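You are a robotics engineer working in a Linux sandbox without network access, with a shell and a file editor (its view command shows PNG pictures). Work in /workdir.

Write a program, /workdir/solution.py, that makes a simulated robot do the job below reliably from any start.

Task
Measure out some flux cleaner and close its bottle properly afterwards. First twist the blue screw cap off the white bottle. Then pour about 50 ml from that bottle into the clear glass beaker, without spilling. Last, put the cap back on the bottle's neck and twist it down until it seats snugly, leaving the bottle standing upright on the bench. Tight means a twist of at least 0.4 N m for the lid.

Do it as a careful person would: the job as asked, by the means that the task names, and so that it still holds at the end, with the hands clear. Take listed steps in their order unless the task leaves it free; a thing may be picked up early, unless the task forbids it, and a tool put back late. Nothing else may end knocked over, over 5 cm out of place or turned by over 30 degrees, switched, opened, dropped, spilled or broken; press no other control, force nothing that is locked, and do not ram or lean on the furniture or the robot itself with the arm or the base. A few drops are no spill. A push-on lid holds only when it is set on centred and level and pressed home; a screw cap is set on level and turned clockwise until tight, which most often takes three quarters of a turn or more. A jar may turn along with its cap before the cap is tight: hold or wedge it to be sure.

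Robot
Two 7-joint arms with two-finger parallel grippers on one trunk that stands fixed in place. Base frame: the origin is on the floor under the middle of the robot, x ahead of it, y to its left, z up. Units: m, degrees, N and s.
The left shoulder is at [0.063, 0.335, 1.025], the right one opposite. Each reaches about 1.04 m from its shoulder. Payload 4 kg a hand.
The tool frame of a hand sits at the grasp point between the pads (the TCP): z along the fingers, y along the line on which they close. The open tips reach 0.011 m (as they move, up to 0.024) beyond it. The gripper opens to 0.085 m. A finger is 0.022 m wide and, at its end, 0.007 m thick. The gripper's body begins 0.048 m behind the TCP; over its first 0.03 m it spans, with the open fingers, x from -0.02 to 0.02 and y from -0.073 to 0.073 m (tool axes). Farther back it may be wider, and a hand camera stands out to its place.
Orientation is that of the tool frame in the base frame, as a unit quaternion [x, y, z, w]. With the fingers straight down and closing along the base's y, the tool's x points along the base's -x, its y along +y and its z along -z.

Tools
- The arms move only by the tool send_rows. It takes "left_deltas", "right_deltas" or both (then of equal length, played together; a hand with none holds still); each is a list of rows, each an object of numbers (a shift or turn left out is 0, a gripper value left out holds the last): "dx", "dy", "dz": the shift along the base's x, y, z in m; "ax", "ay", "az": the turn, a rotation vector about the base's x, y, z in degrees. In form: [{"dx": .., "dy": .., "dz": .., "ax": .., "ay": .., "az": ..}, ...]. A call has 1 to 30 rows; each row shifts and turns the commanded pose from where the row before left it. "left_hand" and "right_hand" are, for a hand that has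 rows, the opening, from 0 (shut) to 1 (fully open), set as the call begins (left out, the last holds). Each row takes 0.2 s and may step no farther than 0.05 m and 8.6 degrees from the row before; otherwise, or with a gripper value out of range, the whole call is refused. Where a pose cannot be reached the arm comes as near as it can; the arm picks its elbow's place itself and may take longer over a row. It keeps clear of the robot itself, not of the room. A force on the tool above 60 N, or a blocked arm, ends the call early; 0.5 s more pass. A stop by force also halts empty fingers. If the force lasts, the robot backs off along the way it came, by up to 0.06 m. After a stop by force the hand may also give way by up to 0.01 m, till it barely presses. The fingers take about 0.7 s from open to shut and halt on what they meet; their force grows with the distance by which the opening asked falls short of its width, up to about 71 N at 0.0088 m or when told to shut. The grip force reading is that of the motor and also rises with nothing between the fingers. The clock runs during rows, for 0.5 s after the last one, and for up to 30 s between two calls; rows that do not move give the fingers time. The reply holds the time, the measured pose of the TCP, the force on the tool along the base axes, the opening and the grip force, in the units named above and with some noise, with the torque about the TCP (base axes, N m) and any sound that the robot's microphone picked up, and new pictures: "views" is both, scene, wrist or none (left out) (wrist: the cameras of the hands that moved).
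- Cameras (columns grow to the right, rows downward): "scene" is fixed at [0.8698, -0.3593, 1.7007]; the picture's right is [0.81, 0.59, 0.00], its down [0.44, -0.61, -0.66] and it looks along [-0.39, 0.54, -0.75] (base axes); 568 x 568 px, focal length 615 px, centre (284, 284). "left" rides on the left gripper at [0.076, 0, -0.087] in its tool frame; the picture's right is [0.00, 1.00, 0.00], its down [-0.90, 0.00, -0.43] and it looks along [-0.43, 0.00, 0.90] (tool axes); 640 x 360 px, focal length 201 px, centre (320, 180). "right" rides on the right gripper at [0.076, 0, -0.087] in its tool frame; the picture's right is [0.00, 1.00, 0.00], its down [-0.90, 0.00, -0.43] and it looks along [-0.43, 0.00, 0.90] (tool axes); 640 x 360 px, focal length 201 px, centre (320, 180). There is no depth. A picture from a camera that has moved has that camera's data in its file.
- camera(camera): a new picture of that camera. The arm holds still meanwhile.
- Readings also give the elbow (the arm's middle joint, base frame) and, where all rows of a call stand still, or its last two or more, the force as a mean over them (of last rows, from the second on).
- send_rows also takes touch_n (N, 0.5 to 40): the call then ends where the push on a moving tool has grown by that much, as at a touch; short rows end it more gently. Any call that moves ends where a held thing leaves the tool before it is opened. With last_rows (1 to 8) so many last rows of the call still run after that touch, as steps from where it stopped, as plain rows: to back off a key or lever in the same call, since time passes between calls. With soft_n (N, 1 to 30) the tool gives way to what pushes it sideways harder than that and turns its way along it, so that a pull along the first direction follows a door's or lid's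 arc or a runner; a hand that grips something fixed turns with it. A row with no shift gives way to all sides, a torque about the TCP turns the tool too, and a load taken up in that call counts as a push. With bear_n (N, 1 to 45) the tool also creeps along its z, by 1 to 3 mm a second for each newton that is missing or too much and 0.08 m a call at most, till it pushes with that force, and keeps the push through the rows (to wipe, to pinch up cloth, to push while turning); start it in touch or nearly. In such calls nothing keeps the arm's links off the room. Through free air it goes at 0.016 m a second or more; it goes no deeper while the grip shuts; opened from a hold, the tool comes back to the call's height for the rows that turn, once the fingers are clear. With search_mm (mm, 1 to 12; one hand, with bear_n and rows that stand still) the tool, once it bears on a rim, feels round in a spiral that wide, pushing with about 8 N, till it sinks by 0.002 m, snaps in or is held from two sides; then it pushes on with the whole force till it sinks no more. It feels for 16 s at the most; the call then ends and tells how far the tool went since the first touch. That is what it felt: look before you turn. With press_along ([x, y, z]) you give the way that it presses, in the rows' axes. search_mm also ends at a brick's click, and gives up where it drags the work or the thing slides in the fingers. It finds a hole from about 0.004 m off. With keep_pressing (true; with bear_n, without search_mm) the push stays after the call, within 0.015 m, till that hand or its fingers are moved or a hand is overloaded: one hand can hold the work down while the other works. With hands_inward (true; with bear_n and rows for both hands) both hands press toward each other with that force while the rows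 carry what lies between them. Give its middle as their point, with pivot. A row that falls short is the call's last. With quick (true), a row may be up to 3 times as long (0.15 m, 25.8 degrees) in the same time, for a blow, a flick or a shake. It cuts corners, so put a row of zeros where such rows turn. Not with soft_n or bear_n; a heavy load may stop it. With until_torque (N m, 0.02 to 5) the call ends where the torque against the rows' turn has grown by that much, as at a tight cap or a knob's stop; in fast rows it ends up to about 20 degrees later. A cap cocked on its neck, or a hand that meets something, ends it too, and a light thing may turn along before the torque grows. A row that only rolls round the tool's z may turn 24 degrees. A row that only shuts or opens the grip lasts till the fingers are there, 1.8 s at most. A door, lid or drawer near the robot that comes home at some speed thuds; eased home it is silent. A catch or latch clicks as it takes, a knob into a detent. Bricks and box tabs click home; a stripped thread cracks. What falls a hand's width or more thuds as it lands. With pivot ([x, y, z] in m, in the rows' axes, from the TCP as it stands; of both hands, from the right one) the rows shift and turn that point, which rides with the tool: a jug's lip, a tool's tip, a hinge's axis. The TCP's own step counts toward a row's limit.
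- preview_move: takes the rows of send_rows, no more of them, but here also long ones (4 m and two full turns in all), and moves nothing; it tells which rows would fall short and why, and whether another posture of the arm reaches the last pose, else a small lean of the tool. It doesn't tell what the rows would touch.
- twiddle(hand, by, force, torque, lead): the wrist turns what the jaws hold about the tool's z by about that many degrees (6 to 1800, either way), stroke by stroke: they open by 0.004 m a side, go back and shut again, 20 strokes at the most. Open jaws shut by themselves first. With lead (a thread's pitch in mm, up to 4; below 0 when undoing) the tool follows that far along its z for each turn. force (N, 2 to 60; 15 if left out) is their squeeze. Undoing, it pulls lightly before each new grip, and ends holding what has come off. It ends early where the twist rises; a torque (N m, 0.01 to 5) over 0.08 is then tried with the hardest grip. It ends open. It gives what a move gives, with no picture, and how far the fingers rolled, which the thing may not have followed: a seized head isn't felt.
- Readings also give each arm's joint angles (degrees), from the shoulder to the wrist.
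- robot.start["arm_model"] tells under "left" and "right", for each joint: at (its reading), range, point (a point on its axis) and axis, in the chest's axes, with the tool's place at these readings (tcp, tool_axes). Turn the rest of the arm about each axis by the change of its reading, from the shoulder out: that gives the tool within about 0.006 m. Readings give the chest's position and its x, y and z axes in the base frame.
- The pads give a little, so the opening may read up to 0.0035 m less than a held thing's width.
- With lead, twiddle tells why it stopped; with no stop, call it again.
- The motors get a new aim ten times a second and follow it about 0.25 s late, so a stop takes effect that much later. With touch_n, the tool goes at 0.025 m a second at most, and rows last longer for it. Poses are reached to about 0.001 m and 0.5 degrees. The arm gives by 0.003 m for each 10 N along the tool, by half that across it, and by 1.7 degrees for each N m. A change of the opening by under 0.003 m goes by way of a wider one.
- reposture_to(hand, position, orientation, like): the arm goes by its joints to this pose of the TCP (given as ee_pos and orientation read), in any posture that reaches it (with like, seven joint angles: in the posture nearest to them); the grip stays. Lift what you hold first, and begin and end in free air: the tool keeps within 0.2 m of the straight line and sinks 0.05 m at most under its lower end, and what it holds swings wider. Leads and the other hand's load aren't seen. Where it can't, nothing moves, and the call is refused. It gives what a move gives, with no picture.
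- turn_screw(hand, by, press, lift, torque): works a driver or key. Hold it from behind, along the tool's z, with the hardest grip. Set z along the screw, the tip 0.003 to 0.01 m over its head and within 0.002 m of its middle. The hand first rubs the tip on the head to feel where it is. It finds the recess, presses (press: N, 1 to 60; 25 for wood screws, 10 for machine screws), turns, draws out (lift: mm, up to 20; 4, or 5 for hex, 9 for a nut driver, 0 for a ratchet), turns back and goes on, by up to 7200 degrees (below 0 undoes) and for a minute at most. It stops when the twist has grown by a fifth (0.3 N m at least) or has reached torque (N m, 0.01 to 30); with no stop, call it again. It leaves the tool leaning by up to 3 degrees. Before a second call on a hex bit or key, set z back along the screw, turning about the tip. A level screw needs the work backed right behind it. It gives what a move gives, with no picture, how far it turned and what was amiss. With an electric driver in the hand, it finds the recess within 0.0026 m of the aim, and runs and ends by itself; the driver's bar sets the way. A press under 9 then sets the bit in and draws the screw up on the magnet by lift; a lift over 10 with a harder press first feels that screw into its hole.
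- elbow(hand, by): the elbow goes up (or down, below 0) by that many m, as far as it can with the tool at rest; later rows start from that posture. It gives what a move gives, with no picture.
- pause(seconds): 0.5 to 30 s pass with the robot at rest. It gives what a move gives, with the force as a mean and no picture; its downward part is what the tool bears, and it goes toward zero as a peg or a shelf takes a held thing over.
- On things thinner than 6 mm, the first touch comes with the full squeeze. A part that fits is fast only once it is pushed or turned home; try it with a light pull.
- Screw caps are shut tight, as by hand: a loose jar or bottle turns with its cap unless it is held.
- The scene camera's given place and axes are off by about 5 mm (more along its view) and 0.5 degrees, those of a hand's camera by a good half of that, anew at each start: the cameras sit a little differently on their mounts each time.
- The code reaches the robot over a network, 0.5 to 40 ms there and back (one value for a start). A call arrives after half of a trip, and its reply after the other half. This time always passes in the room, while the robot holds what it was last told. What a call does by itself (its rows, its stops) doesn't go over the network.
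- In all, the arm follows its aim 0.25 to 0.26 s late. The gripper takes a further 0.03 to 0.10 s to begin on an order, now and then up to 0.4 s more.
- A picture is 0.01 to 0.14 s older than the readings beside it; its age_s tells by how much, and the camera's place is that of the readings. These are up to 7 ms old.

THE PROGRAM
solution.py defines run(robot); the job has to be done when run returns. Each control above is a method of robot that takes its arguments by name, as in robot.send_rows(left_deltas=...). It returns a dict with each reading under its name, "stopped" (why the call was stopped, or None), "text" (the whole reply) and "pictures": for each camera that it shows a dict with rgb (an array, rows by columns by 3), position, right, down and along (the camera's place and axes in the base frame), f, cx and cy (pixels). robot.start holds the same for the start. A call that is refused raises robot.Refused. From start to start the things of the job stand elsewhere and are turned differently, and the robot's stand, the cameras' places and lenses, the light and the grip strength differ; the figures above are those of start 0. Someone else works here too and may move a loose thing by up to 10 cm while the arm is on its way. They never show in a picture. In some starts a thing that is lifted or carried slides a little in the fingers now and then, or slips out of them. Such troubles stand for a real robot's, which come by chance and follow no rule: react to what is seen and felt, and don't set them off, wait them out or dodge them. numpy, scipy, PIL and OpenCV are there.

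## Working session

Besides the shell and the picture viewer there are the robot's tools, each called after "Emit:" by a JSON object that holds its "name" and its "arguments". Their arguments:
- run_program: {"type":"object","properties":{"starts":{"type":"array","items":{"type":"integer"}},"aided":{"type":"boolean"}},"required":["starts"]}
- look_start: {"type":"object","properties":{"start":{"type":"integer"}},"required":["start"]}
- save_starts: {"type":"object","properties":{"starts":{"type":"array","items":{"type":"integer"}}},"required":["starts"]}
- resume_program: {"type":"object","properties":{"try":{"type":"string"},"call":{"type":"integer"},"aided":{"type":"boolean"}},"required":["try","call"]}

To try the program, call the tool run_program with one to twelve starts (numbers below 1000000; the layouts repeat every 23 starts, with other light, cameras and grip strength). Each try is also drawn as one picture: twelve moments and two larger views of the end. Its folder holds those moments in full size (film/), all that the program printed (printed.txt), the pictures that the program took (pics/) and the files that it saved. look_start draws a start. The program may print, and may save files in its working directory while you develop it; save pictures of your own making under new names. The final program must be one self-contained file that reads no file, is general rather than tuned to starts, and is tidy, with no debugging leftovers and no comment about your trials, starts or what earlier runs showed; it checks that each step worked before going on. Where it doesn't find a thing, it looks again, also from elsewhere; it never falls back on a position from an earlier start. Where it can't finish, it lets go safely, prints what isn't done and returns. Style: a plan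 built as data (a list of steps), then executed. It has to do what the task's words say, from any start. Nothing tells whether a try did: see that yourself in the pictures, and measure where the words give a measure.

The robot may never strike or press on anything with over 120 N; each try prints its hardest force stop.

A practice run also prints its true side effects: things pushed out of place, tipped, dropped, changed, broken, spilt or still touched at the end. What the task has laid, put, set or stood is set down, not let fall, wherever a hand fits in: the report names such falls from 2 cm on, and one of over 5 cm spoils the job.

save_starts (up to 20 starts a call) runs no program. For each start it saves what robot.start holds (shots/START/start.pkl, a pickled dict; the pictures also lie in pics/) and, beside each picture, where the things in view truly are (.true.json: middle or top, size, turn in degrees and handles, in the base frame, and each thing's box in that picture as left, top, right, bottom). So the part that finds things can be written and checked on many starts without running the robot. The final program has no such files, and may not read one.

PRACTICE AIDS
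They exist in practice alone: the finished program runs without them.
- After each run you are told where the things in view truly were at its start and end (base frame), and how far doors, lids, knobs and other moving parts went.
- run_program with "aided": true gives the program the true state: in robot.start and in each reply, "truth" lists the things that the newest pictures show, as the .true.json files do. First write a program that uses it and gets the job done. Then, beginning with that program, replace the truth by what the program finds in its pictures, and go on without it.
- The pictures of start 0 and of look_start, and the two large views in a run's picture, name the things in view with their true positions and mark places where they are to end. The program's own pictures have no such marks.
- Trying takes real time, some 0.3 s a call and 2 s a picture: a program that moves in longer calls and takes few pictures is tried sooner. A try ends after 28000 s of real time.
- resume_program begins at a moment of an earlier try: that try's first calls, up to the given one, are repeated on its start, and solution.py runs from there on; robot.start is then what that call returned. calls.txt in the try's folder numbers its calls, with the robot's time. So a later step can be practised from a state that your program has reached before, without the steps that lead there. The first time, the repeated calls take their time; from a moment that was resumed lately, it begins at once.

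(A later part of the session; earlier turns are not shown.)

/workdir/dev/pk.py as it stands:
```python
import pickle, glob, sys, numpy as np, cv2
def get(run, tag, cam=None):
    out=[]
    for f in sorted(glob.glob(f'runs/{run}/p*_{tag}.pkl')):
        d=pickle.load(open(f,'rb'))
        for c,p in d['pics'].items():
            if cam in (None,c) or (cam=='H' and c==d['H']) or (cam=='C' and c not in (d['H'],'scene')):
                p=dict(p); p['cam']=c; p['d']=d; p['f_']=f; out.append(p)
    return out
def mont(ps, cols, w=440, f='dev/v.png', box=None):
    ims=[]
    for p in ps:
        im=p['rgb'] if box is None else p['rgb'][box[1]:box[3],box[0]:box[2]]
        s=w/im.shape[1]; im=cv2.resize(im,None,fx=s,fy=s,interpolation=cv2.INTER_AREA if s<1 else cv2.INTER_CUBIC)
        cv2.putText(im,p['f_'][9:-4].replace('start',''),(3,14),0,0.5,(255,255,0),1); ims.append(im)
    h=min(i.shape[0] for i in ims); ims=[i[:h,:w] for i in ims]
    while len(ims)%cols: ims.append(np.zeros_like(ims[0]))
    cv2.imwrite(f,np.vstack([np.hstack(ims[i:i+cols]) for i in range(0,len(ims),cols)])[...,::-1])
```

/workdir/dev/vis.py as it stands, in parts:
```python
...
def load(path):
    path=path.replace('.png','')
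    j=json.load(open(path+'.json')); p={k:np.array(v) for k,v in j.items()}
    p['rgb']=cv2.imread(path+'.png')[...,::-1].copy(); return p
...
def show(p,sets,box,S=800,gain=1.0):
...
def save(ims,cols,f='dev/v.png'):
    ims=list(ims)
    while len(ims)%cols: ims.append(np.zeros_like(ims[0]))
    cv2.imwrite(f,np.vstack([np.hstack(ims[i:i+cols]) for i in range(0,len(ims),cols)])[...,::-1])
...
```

View /workdir/dev/v.png

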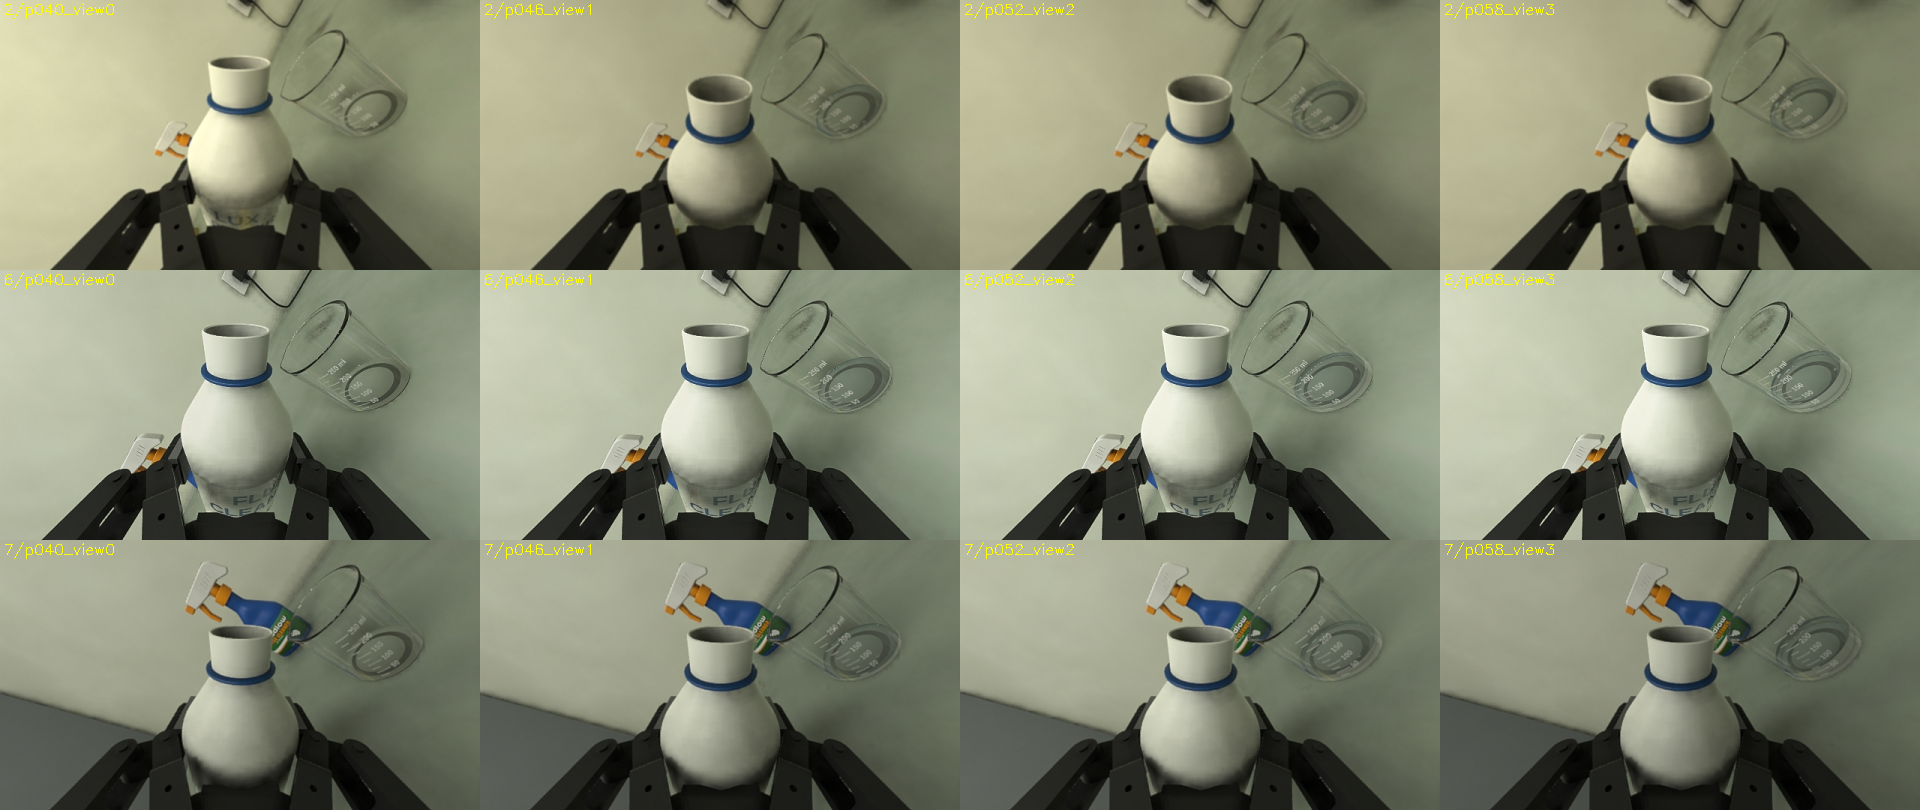

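```bash
cd /workdir; python -c "
import sys; sys.path.insert(0,'dev')
from pk import *
ps=[]
for r in ['008_start2','008_start6','008_start7','008_start8']:
    for t in ['view0','view1','view2','view3']:
        ps+=get(r,t,'H')
mont(ps,4,450,box=(370,25,570,200))
"
```

```text
(no output)
```

View /workdir/dev/v.png

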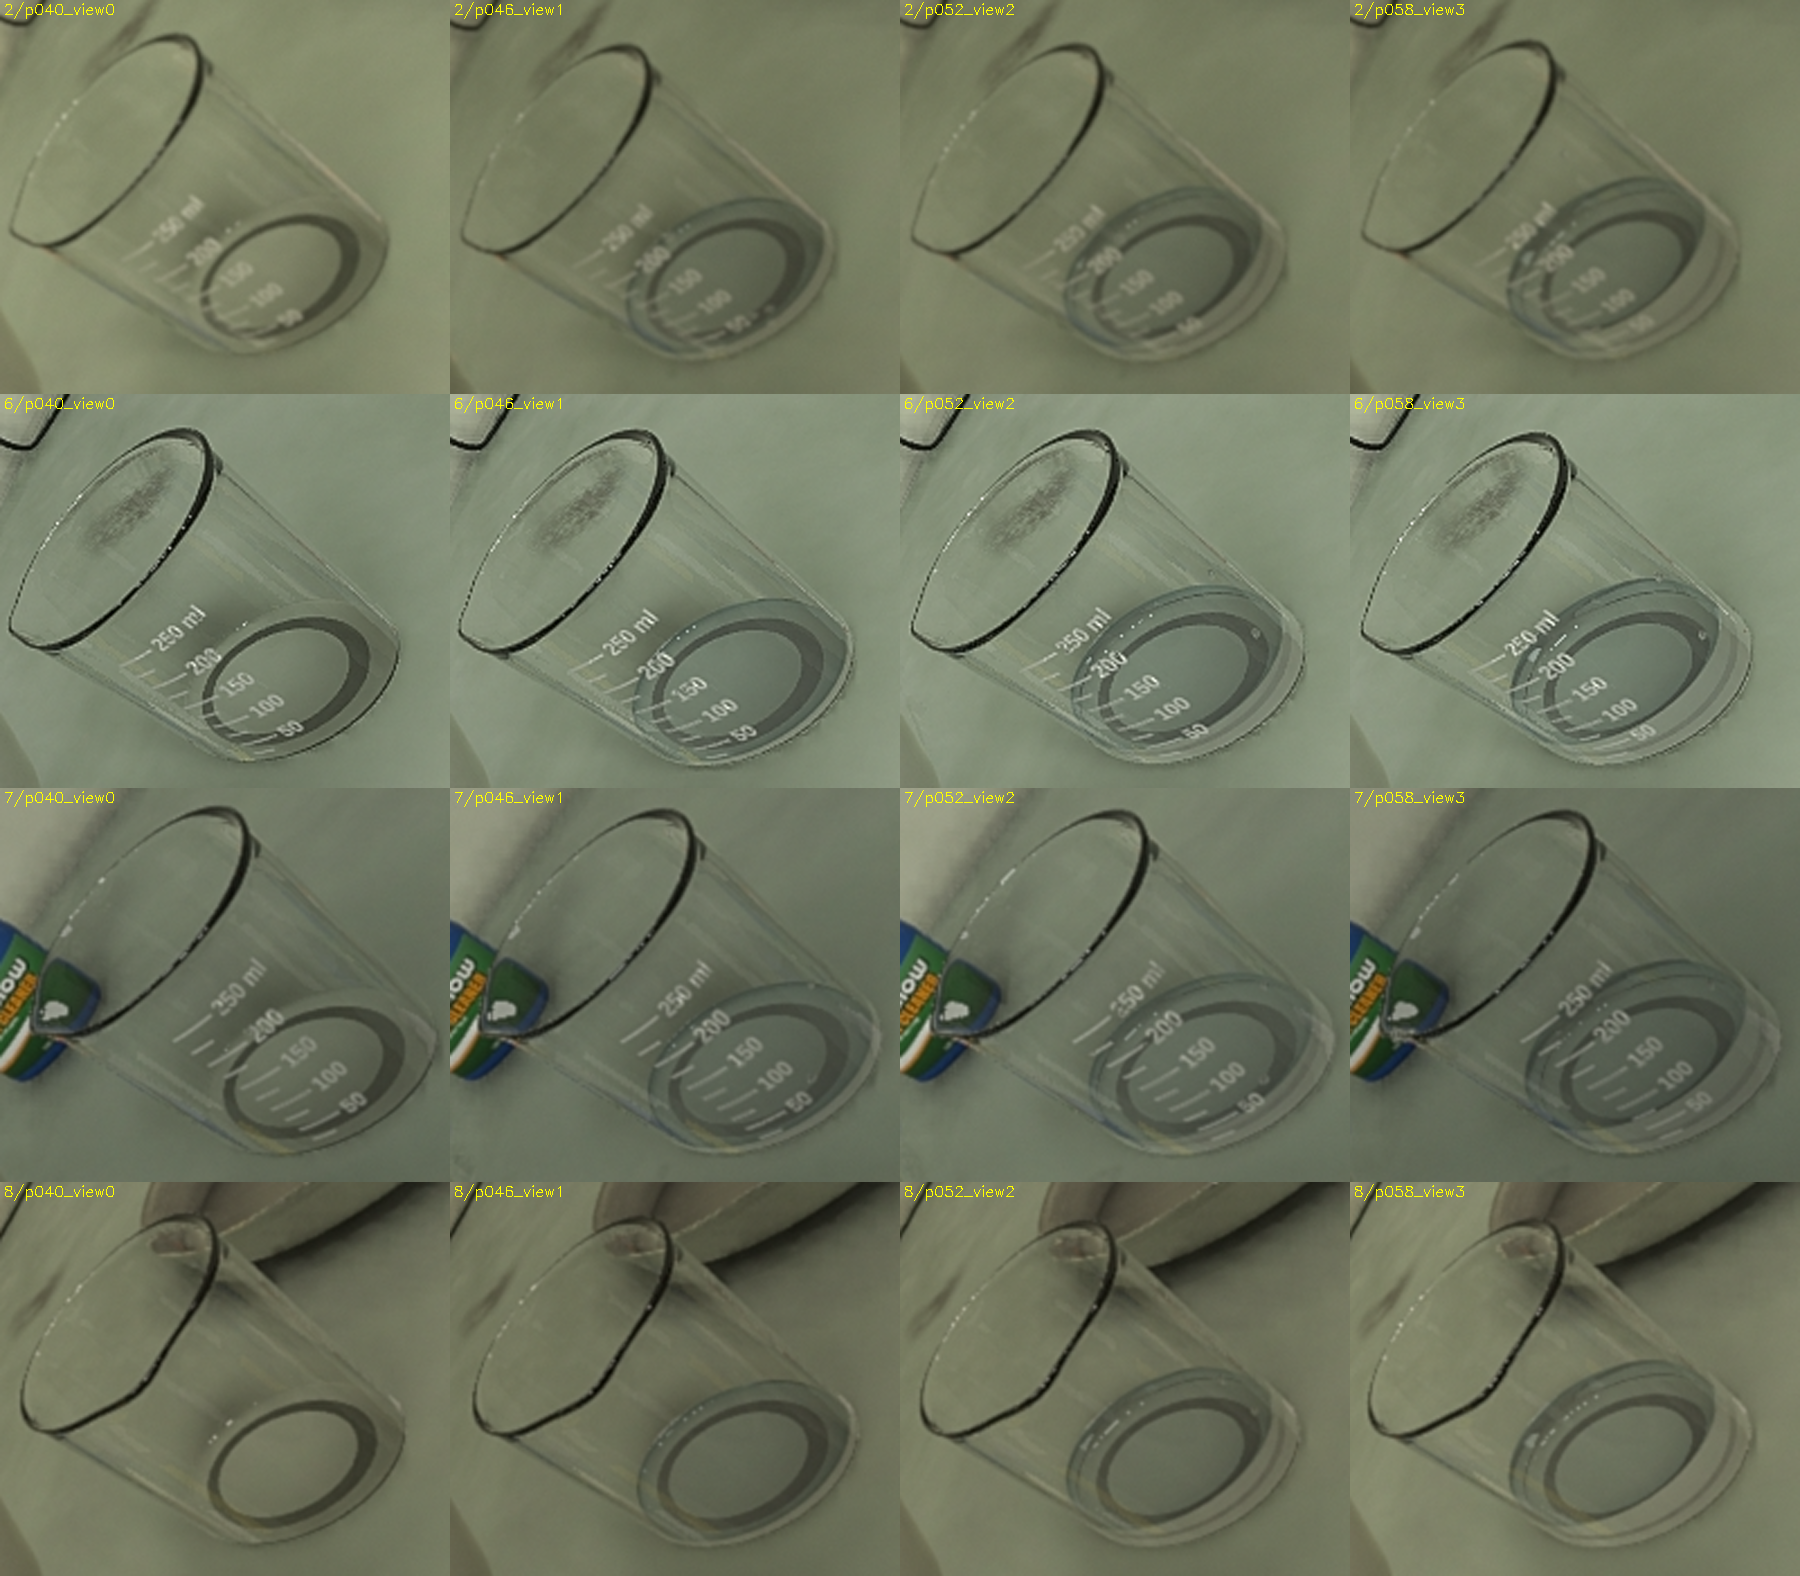

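```bash
cd /workdir; python -c "
import sys; sys.path.insert(0,'dev')
from pk import *
ps=[]
for r in ['008_start6','008_start2']:
    for t,c in [('stand','H'),('pre','H'),('gripped','H'),('work','H'),('hover','C'),('oncap','H'),('oncap','C'),('lifted','H'),('lifted','C'),('away','C'),('above','H'),('above','C')]:
        ps+=get(r,t,c)[:1]
mont(ps,4,480)
"
```

```text
(no output)
```

View /workdir/dev/v.png

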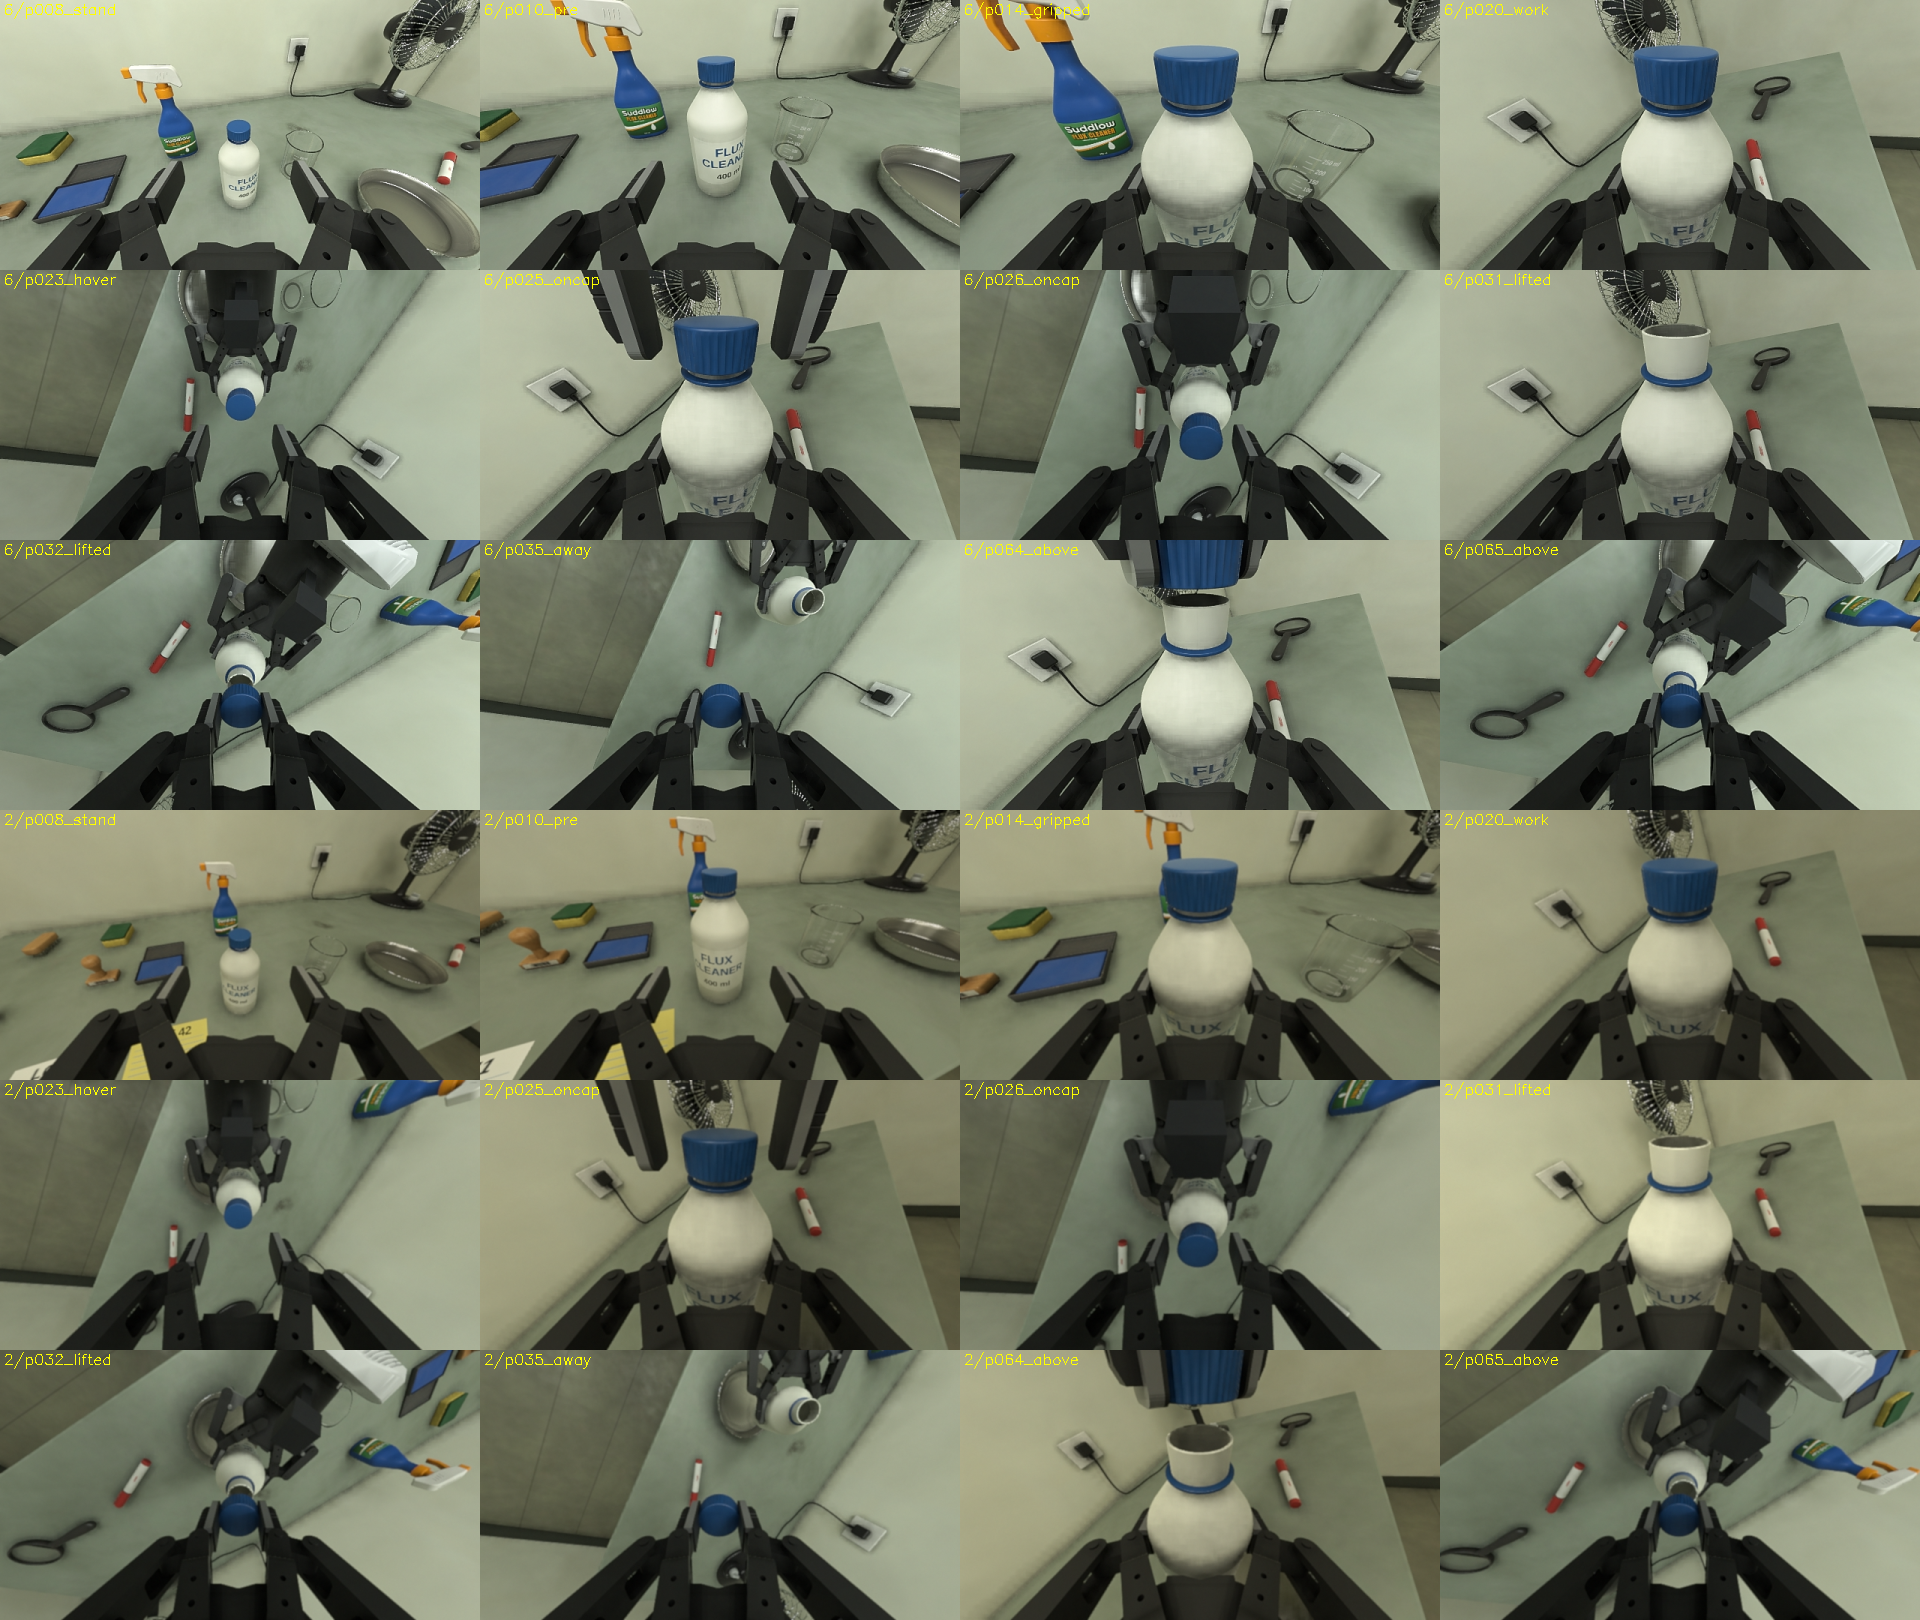

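```bash
cd /workdir; grep -h -c MOVED runs/008_*/printed.txt | tr '\n' ' '; echo; grep MOVED runs/008_*/printed.txt | grep -E "stand|pre | at |near|view|survey|topour" | cut -c1-200 | head -20; python -c "
import sys; sys.path.insert(0,'dev')
from pk import *
ps=[]
for r in ['008_start1','008_start3','008_start5','008_start9','008_start10','008_start16']:
    ps+=get(r,'survey')
mont(ps,3,640)
"; python - <<'E'
import pickle
d=pickle.load(open('/workdir/runs/008_start6/p014_gripped.pkl','rb'))
for t in d['truth']:
    if t['name'] in('lid','flux cleaner bottle','lab beaker'): print(t)
print({k:(v if k!='rgb' else v.shape) for k,v in list(d['pics'].values())[0].items()})
E
```

```text
1 0 0 0 1 0 0 0 0 1 0 0 
runs/008_start1/printed.txt:37 52.1 topour send_rows  flux MOVED [ 0.199  0.099 -0.119]; lid in hand [-16.6 221.  358.1] tilt 90 gap 0.0003; stopped in row 11 (left hand): the held thing left the tool
runs/008_start7/printed.txt:77 206.2 shut send_rows  flux MOVED [-0.009  0.003 -0.002]; lid in hand [ 0.6 -0.2 27.6] tilt 22 gap 0.0335;  ['stops so far: 1, the hardest at 60 N']
{'name': 'flux cleaner bottle', 'centre': [0.814, 0.092, 0.984], 'size': [0.068, 0.068, 0.168], 'yaw': -81.0, 'tilt': 0, 'foot_top_z': [0.9, 1.068]}
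{'name': 'lab beaker', 'centre': [0.831, -0.052, 0.947], 'size': [0.075, 0.071, 0.095], 'yaw': -133.0, 'tilt': 0, 'foot_top_z': [0.9, 0.995]}
{'name': 'lid', 'centre': [0.814, 0.092, 1.063], 'size': [0.034, 0.034, 0.016], 'yaw': -81.0, 'tilt': 0, 'foot_top_z': [1.055, 1.071]}
{'position': array([0.7481, 0.1138, 1.0824]), 'right': array([-0.3066, -0.9518,  0.0041]), 'down': array([-0.5805,  0.1836, -0.7932]), 'along': array([ 0.7543, -0.2457, -0.6089]), 'f': 201.0, 'cx': 320.0, 'cy': 180.0, 'age_s': 0.101, 'rgb': (360, 640, 3)}
```

View /workdir/dev/v.png

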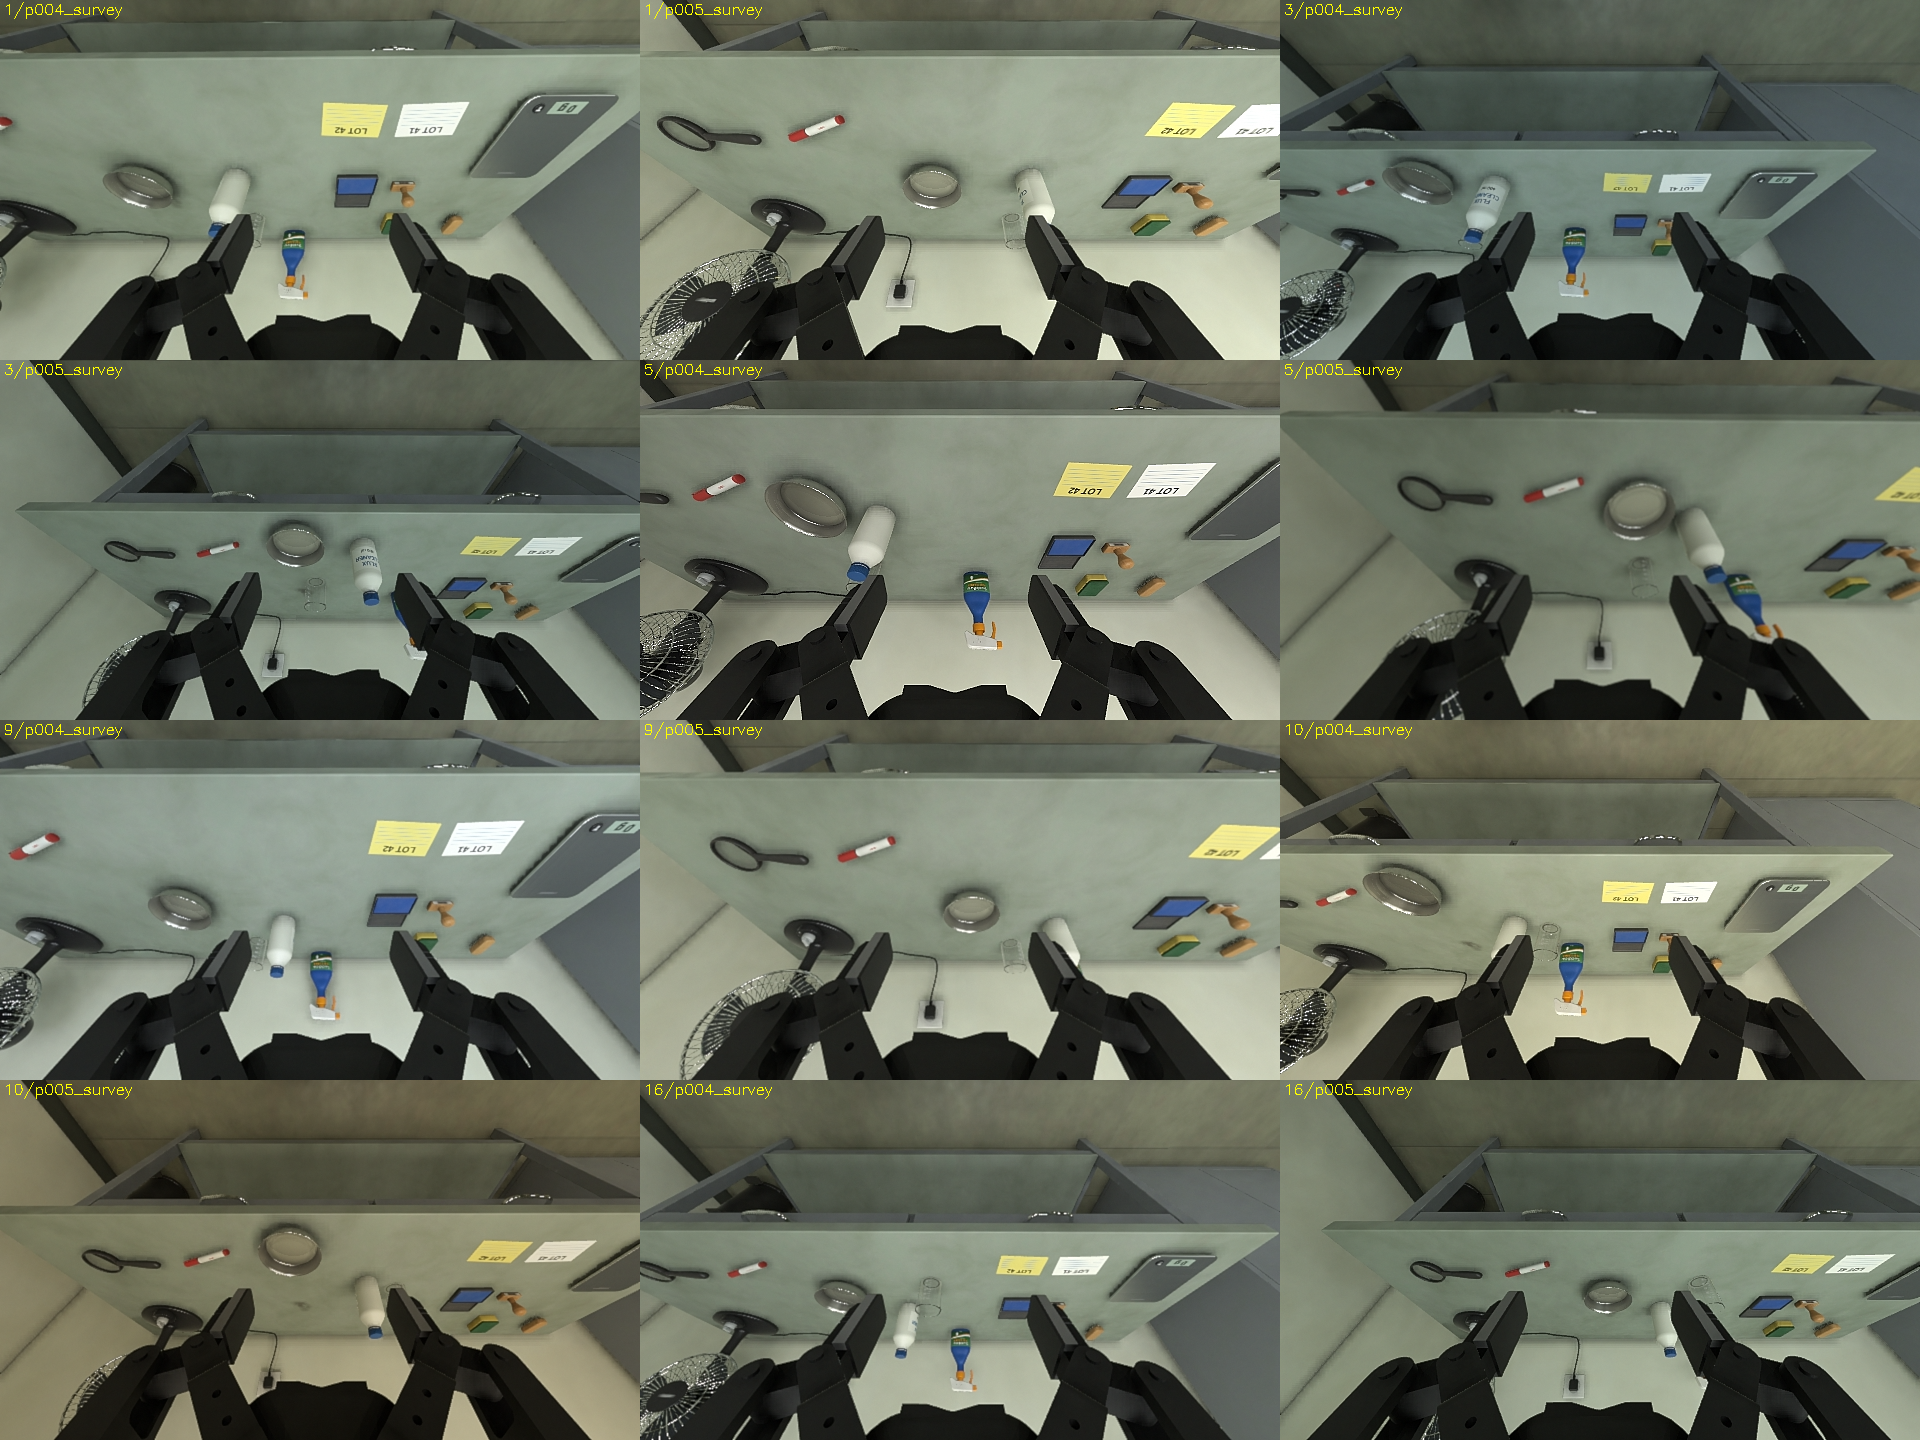

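```bash
cd /workdir; python -c "
import sys; sys.path.insert(0,'dev')
from pk import *
ps=get('008_start6','work','H')+get('008_start6','lifted','H')+get('008_start6','above','H')+get('008_start6','seton','H')+get('008_start6','shut','H')+get('008_start8','shut','H')
mont(ps,3,640,box=(220,0,420,260))
"
```

```text
(no output)
```

View /workdir/dev/v.png

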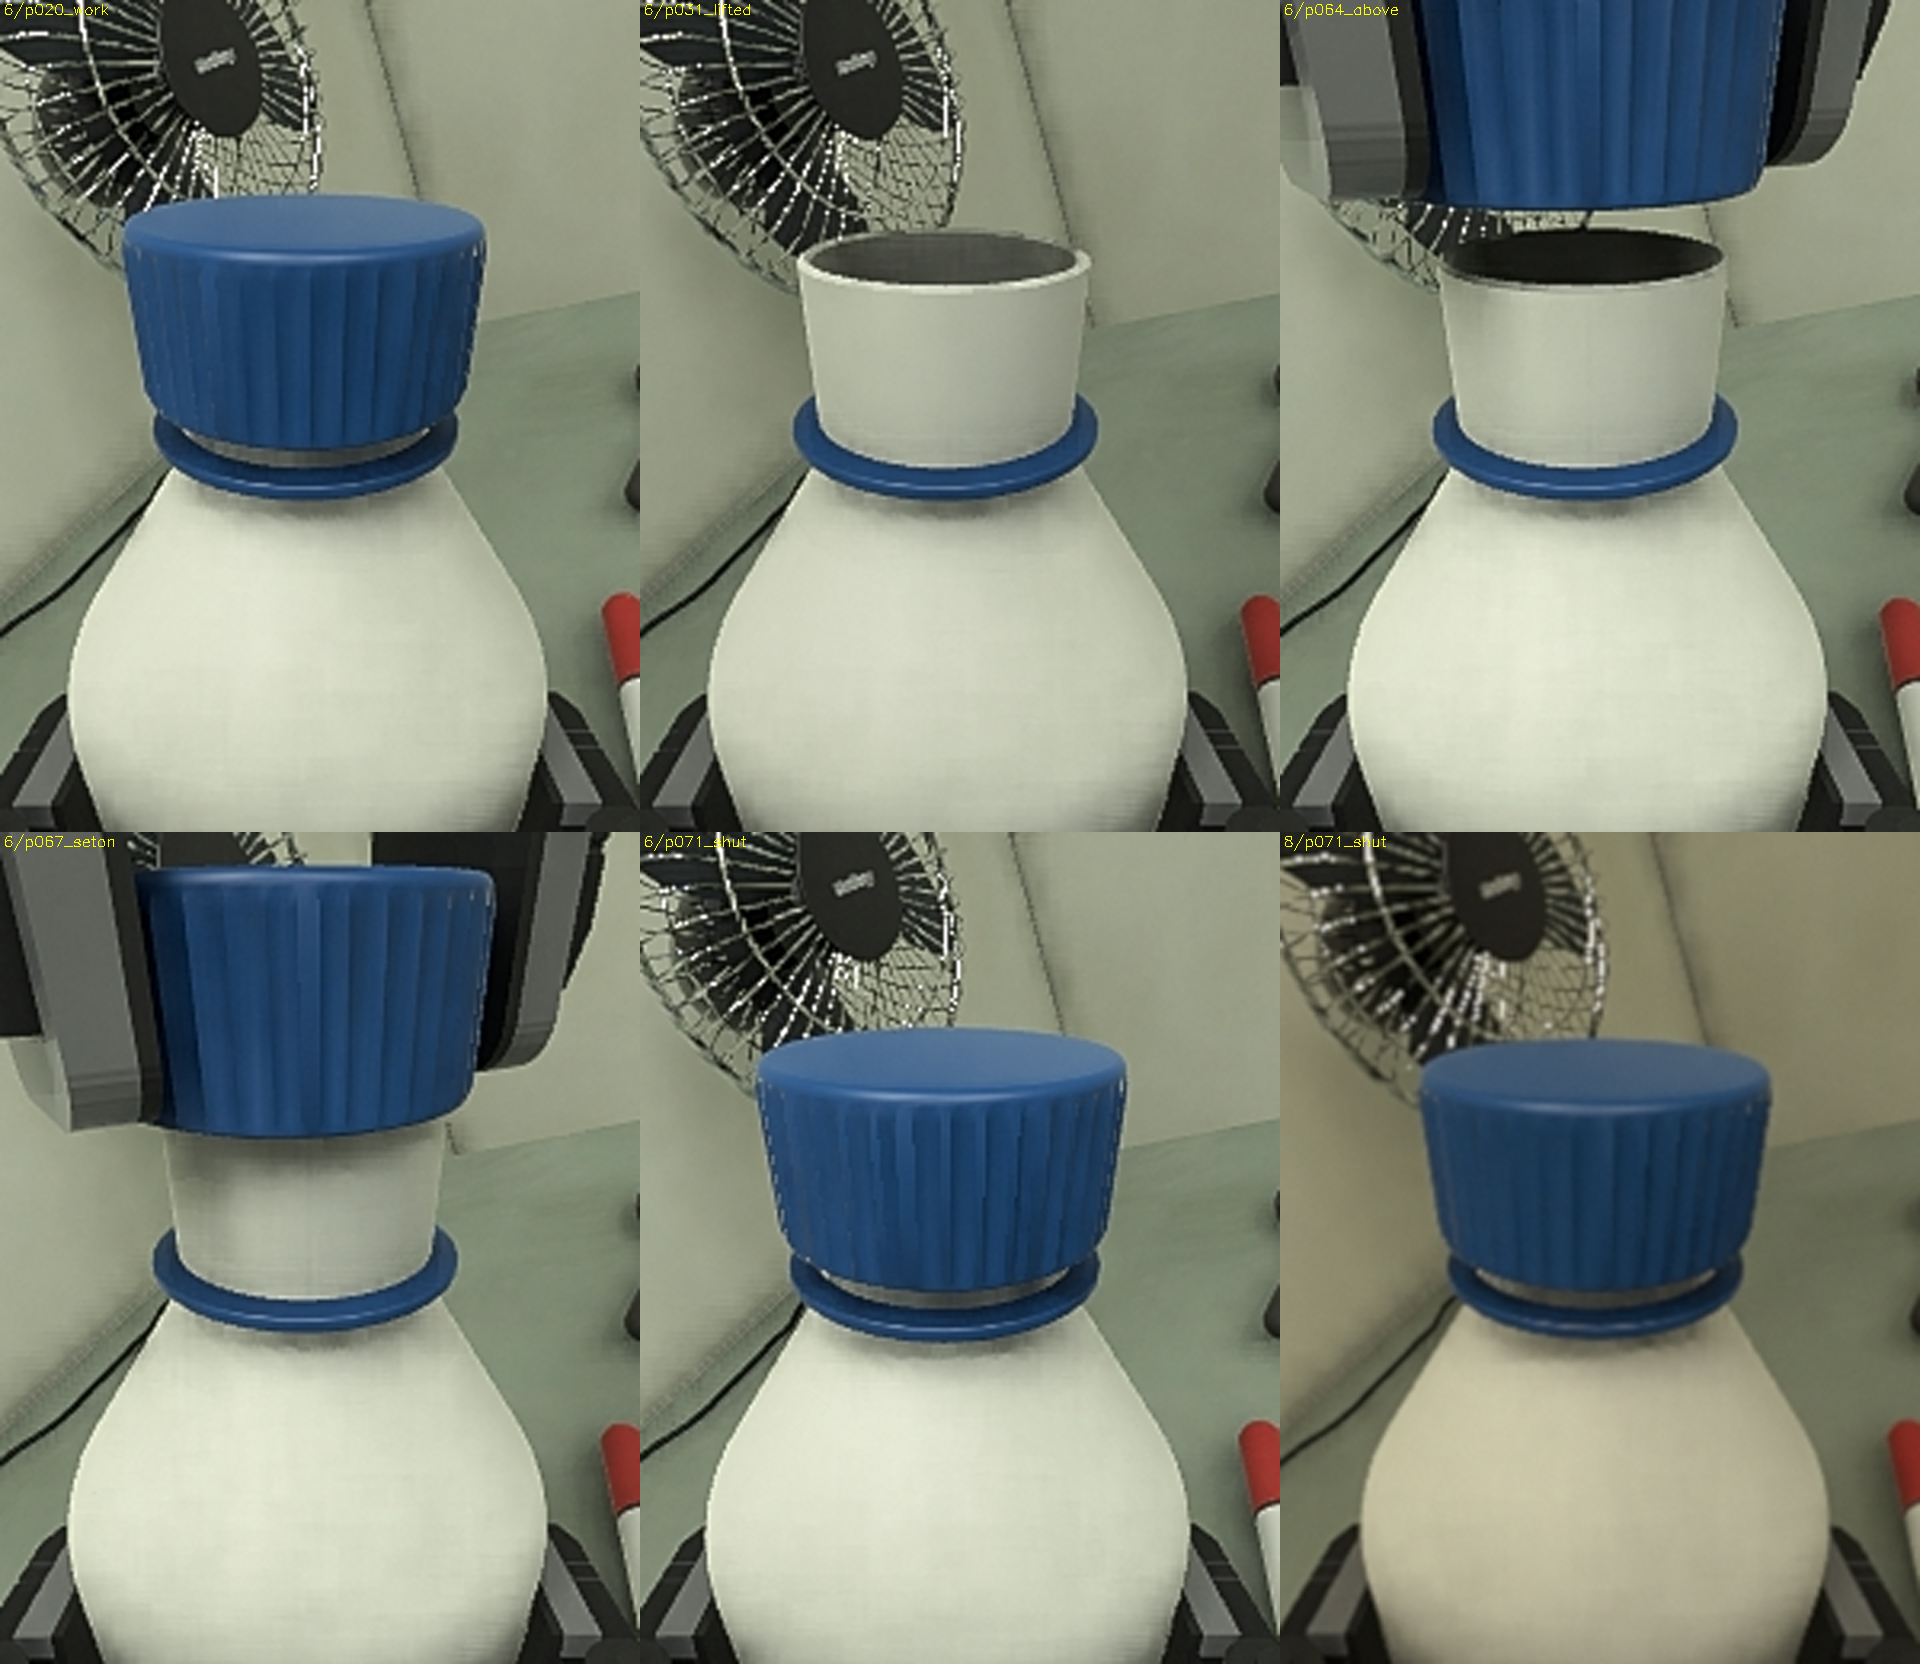

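```bash
cd /workdir; cat > dev/t1.py <<'E'
import sys; sys.path.insert(0,'dev')
from pk import *
from vis import *
from scipy.spatial.transform import Rotation as Rot
ims=[]
for r in ['008_start6','008_start5','008_start10']:
    p=get(r,'survey')[0]; n=p['d']['now']; h=p['cam']
    P=np.array(n[h+'_ee_pos']); R=Rot.from_quat(n[h+'_orientation']); g=n[h+'_finger_gap']
    print(g, R.inv().apply(p['position']-P).round(4), R.inv().apply(p['along']).round(4),R.inv().apply(p['right']).round(4), p['f'])
    for s,box in ((-1,(170,195,280,305)),(1,(360,195,470,305))):
        L=[]
        for y in (g/2,g/2+0.007):
            for x in (-0.011,0.011): L.append(P+R.apply(np.linspace([x,s*y,0.011],[x,s*y,-0.02],12)))
            L.append(P+R.apply(np.linspace([-0.011,s*y,0.011],[0.011,s*y,0.011],12)))
        ims.append(show(p,L,box,600,2.0))
save([ims[0],ims[2],ims[4],ims[1],ims[3],ims[5]],3)
E
python dev/t1.py
```

```text
0.0852 [ 0.0759  0.0004 -0.0874] [-0.4299 -0.002   0.9029] [-0.0013  1.      0.0017] 201.0
0.0851 [ 0.0759 -0.0002 -0.0871] [-0.4316  0.0012  0.9021] [-7.0e-04  1.0e+00 -1.7e-03] 201.0
0.0849 [ 0.0764  0.0001 -0.0872] [-0.4304  0.0017  0.9027] [ 0.0015  1.     -0.0011] 201.0
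```

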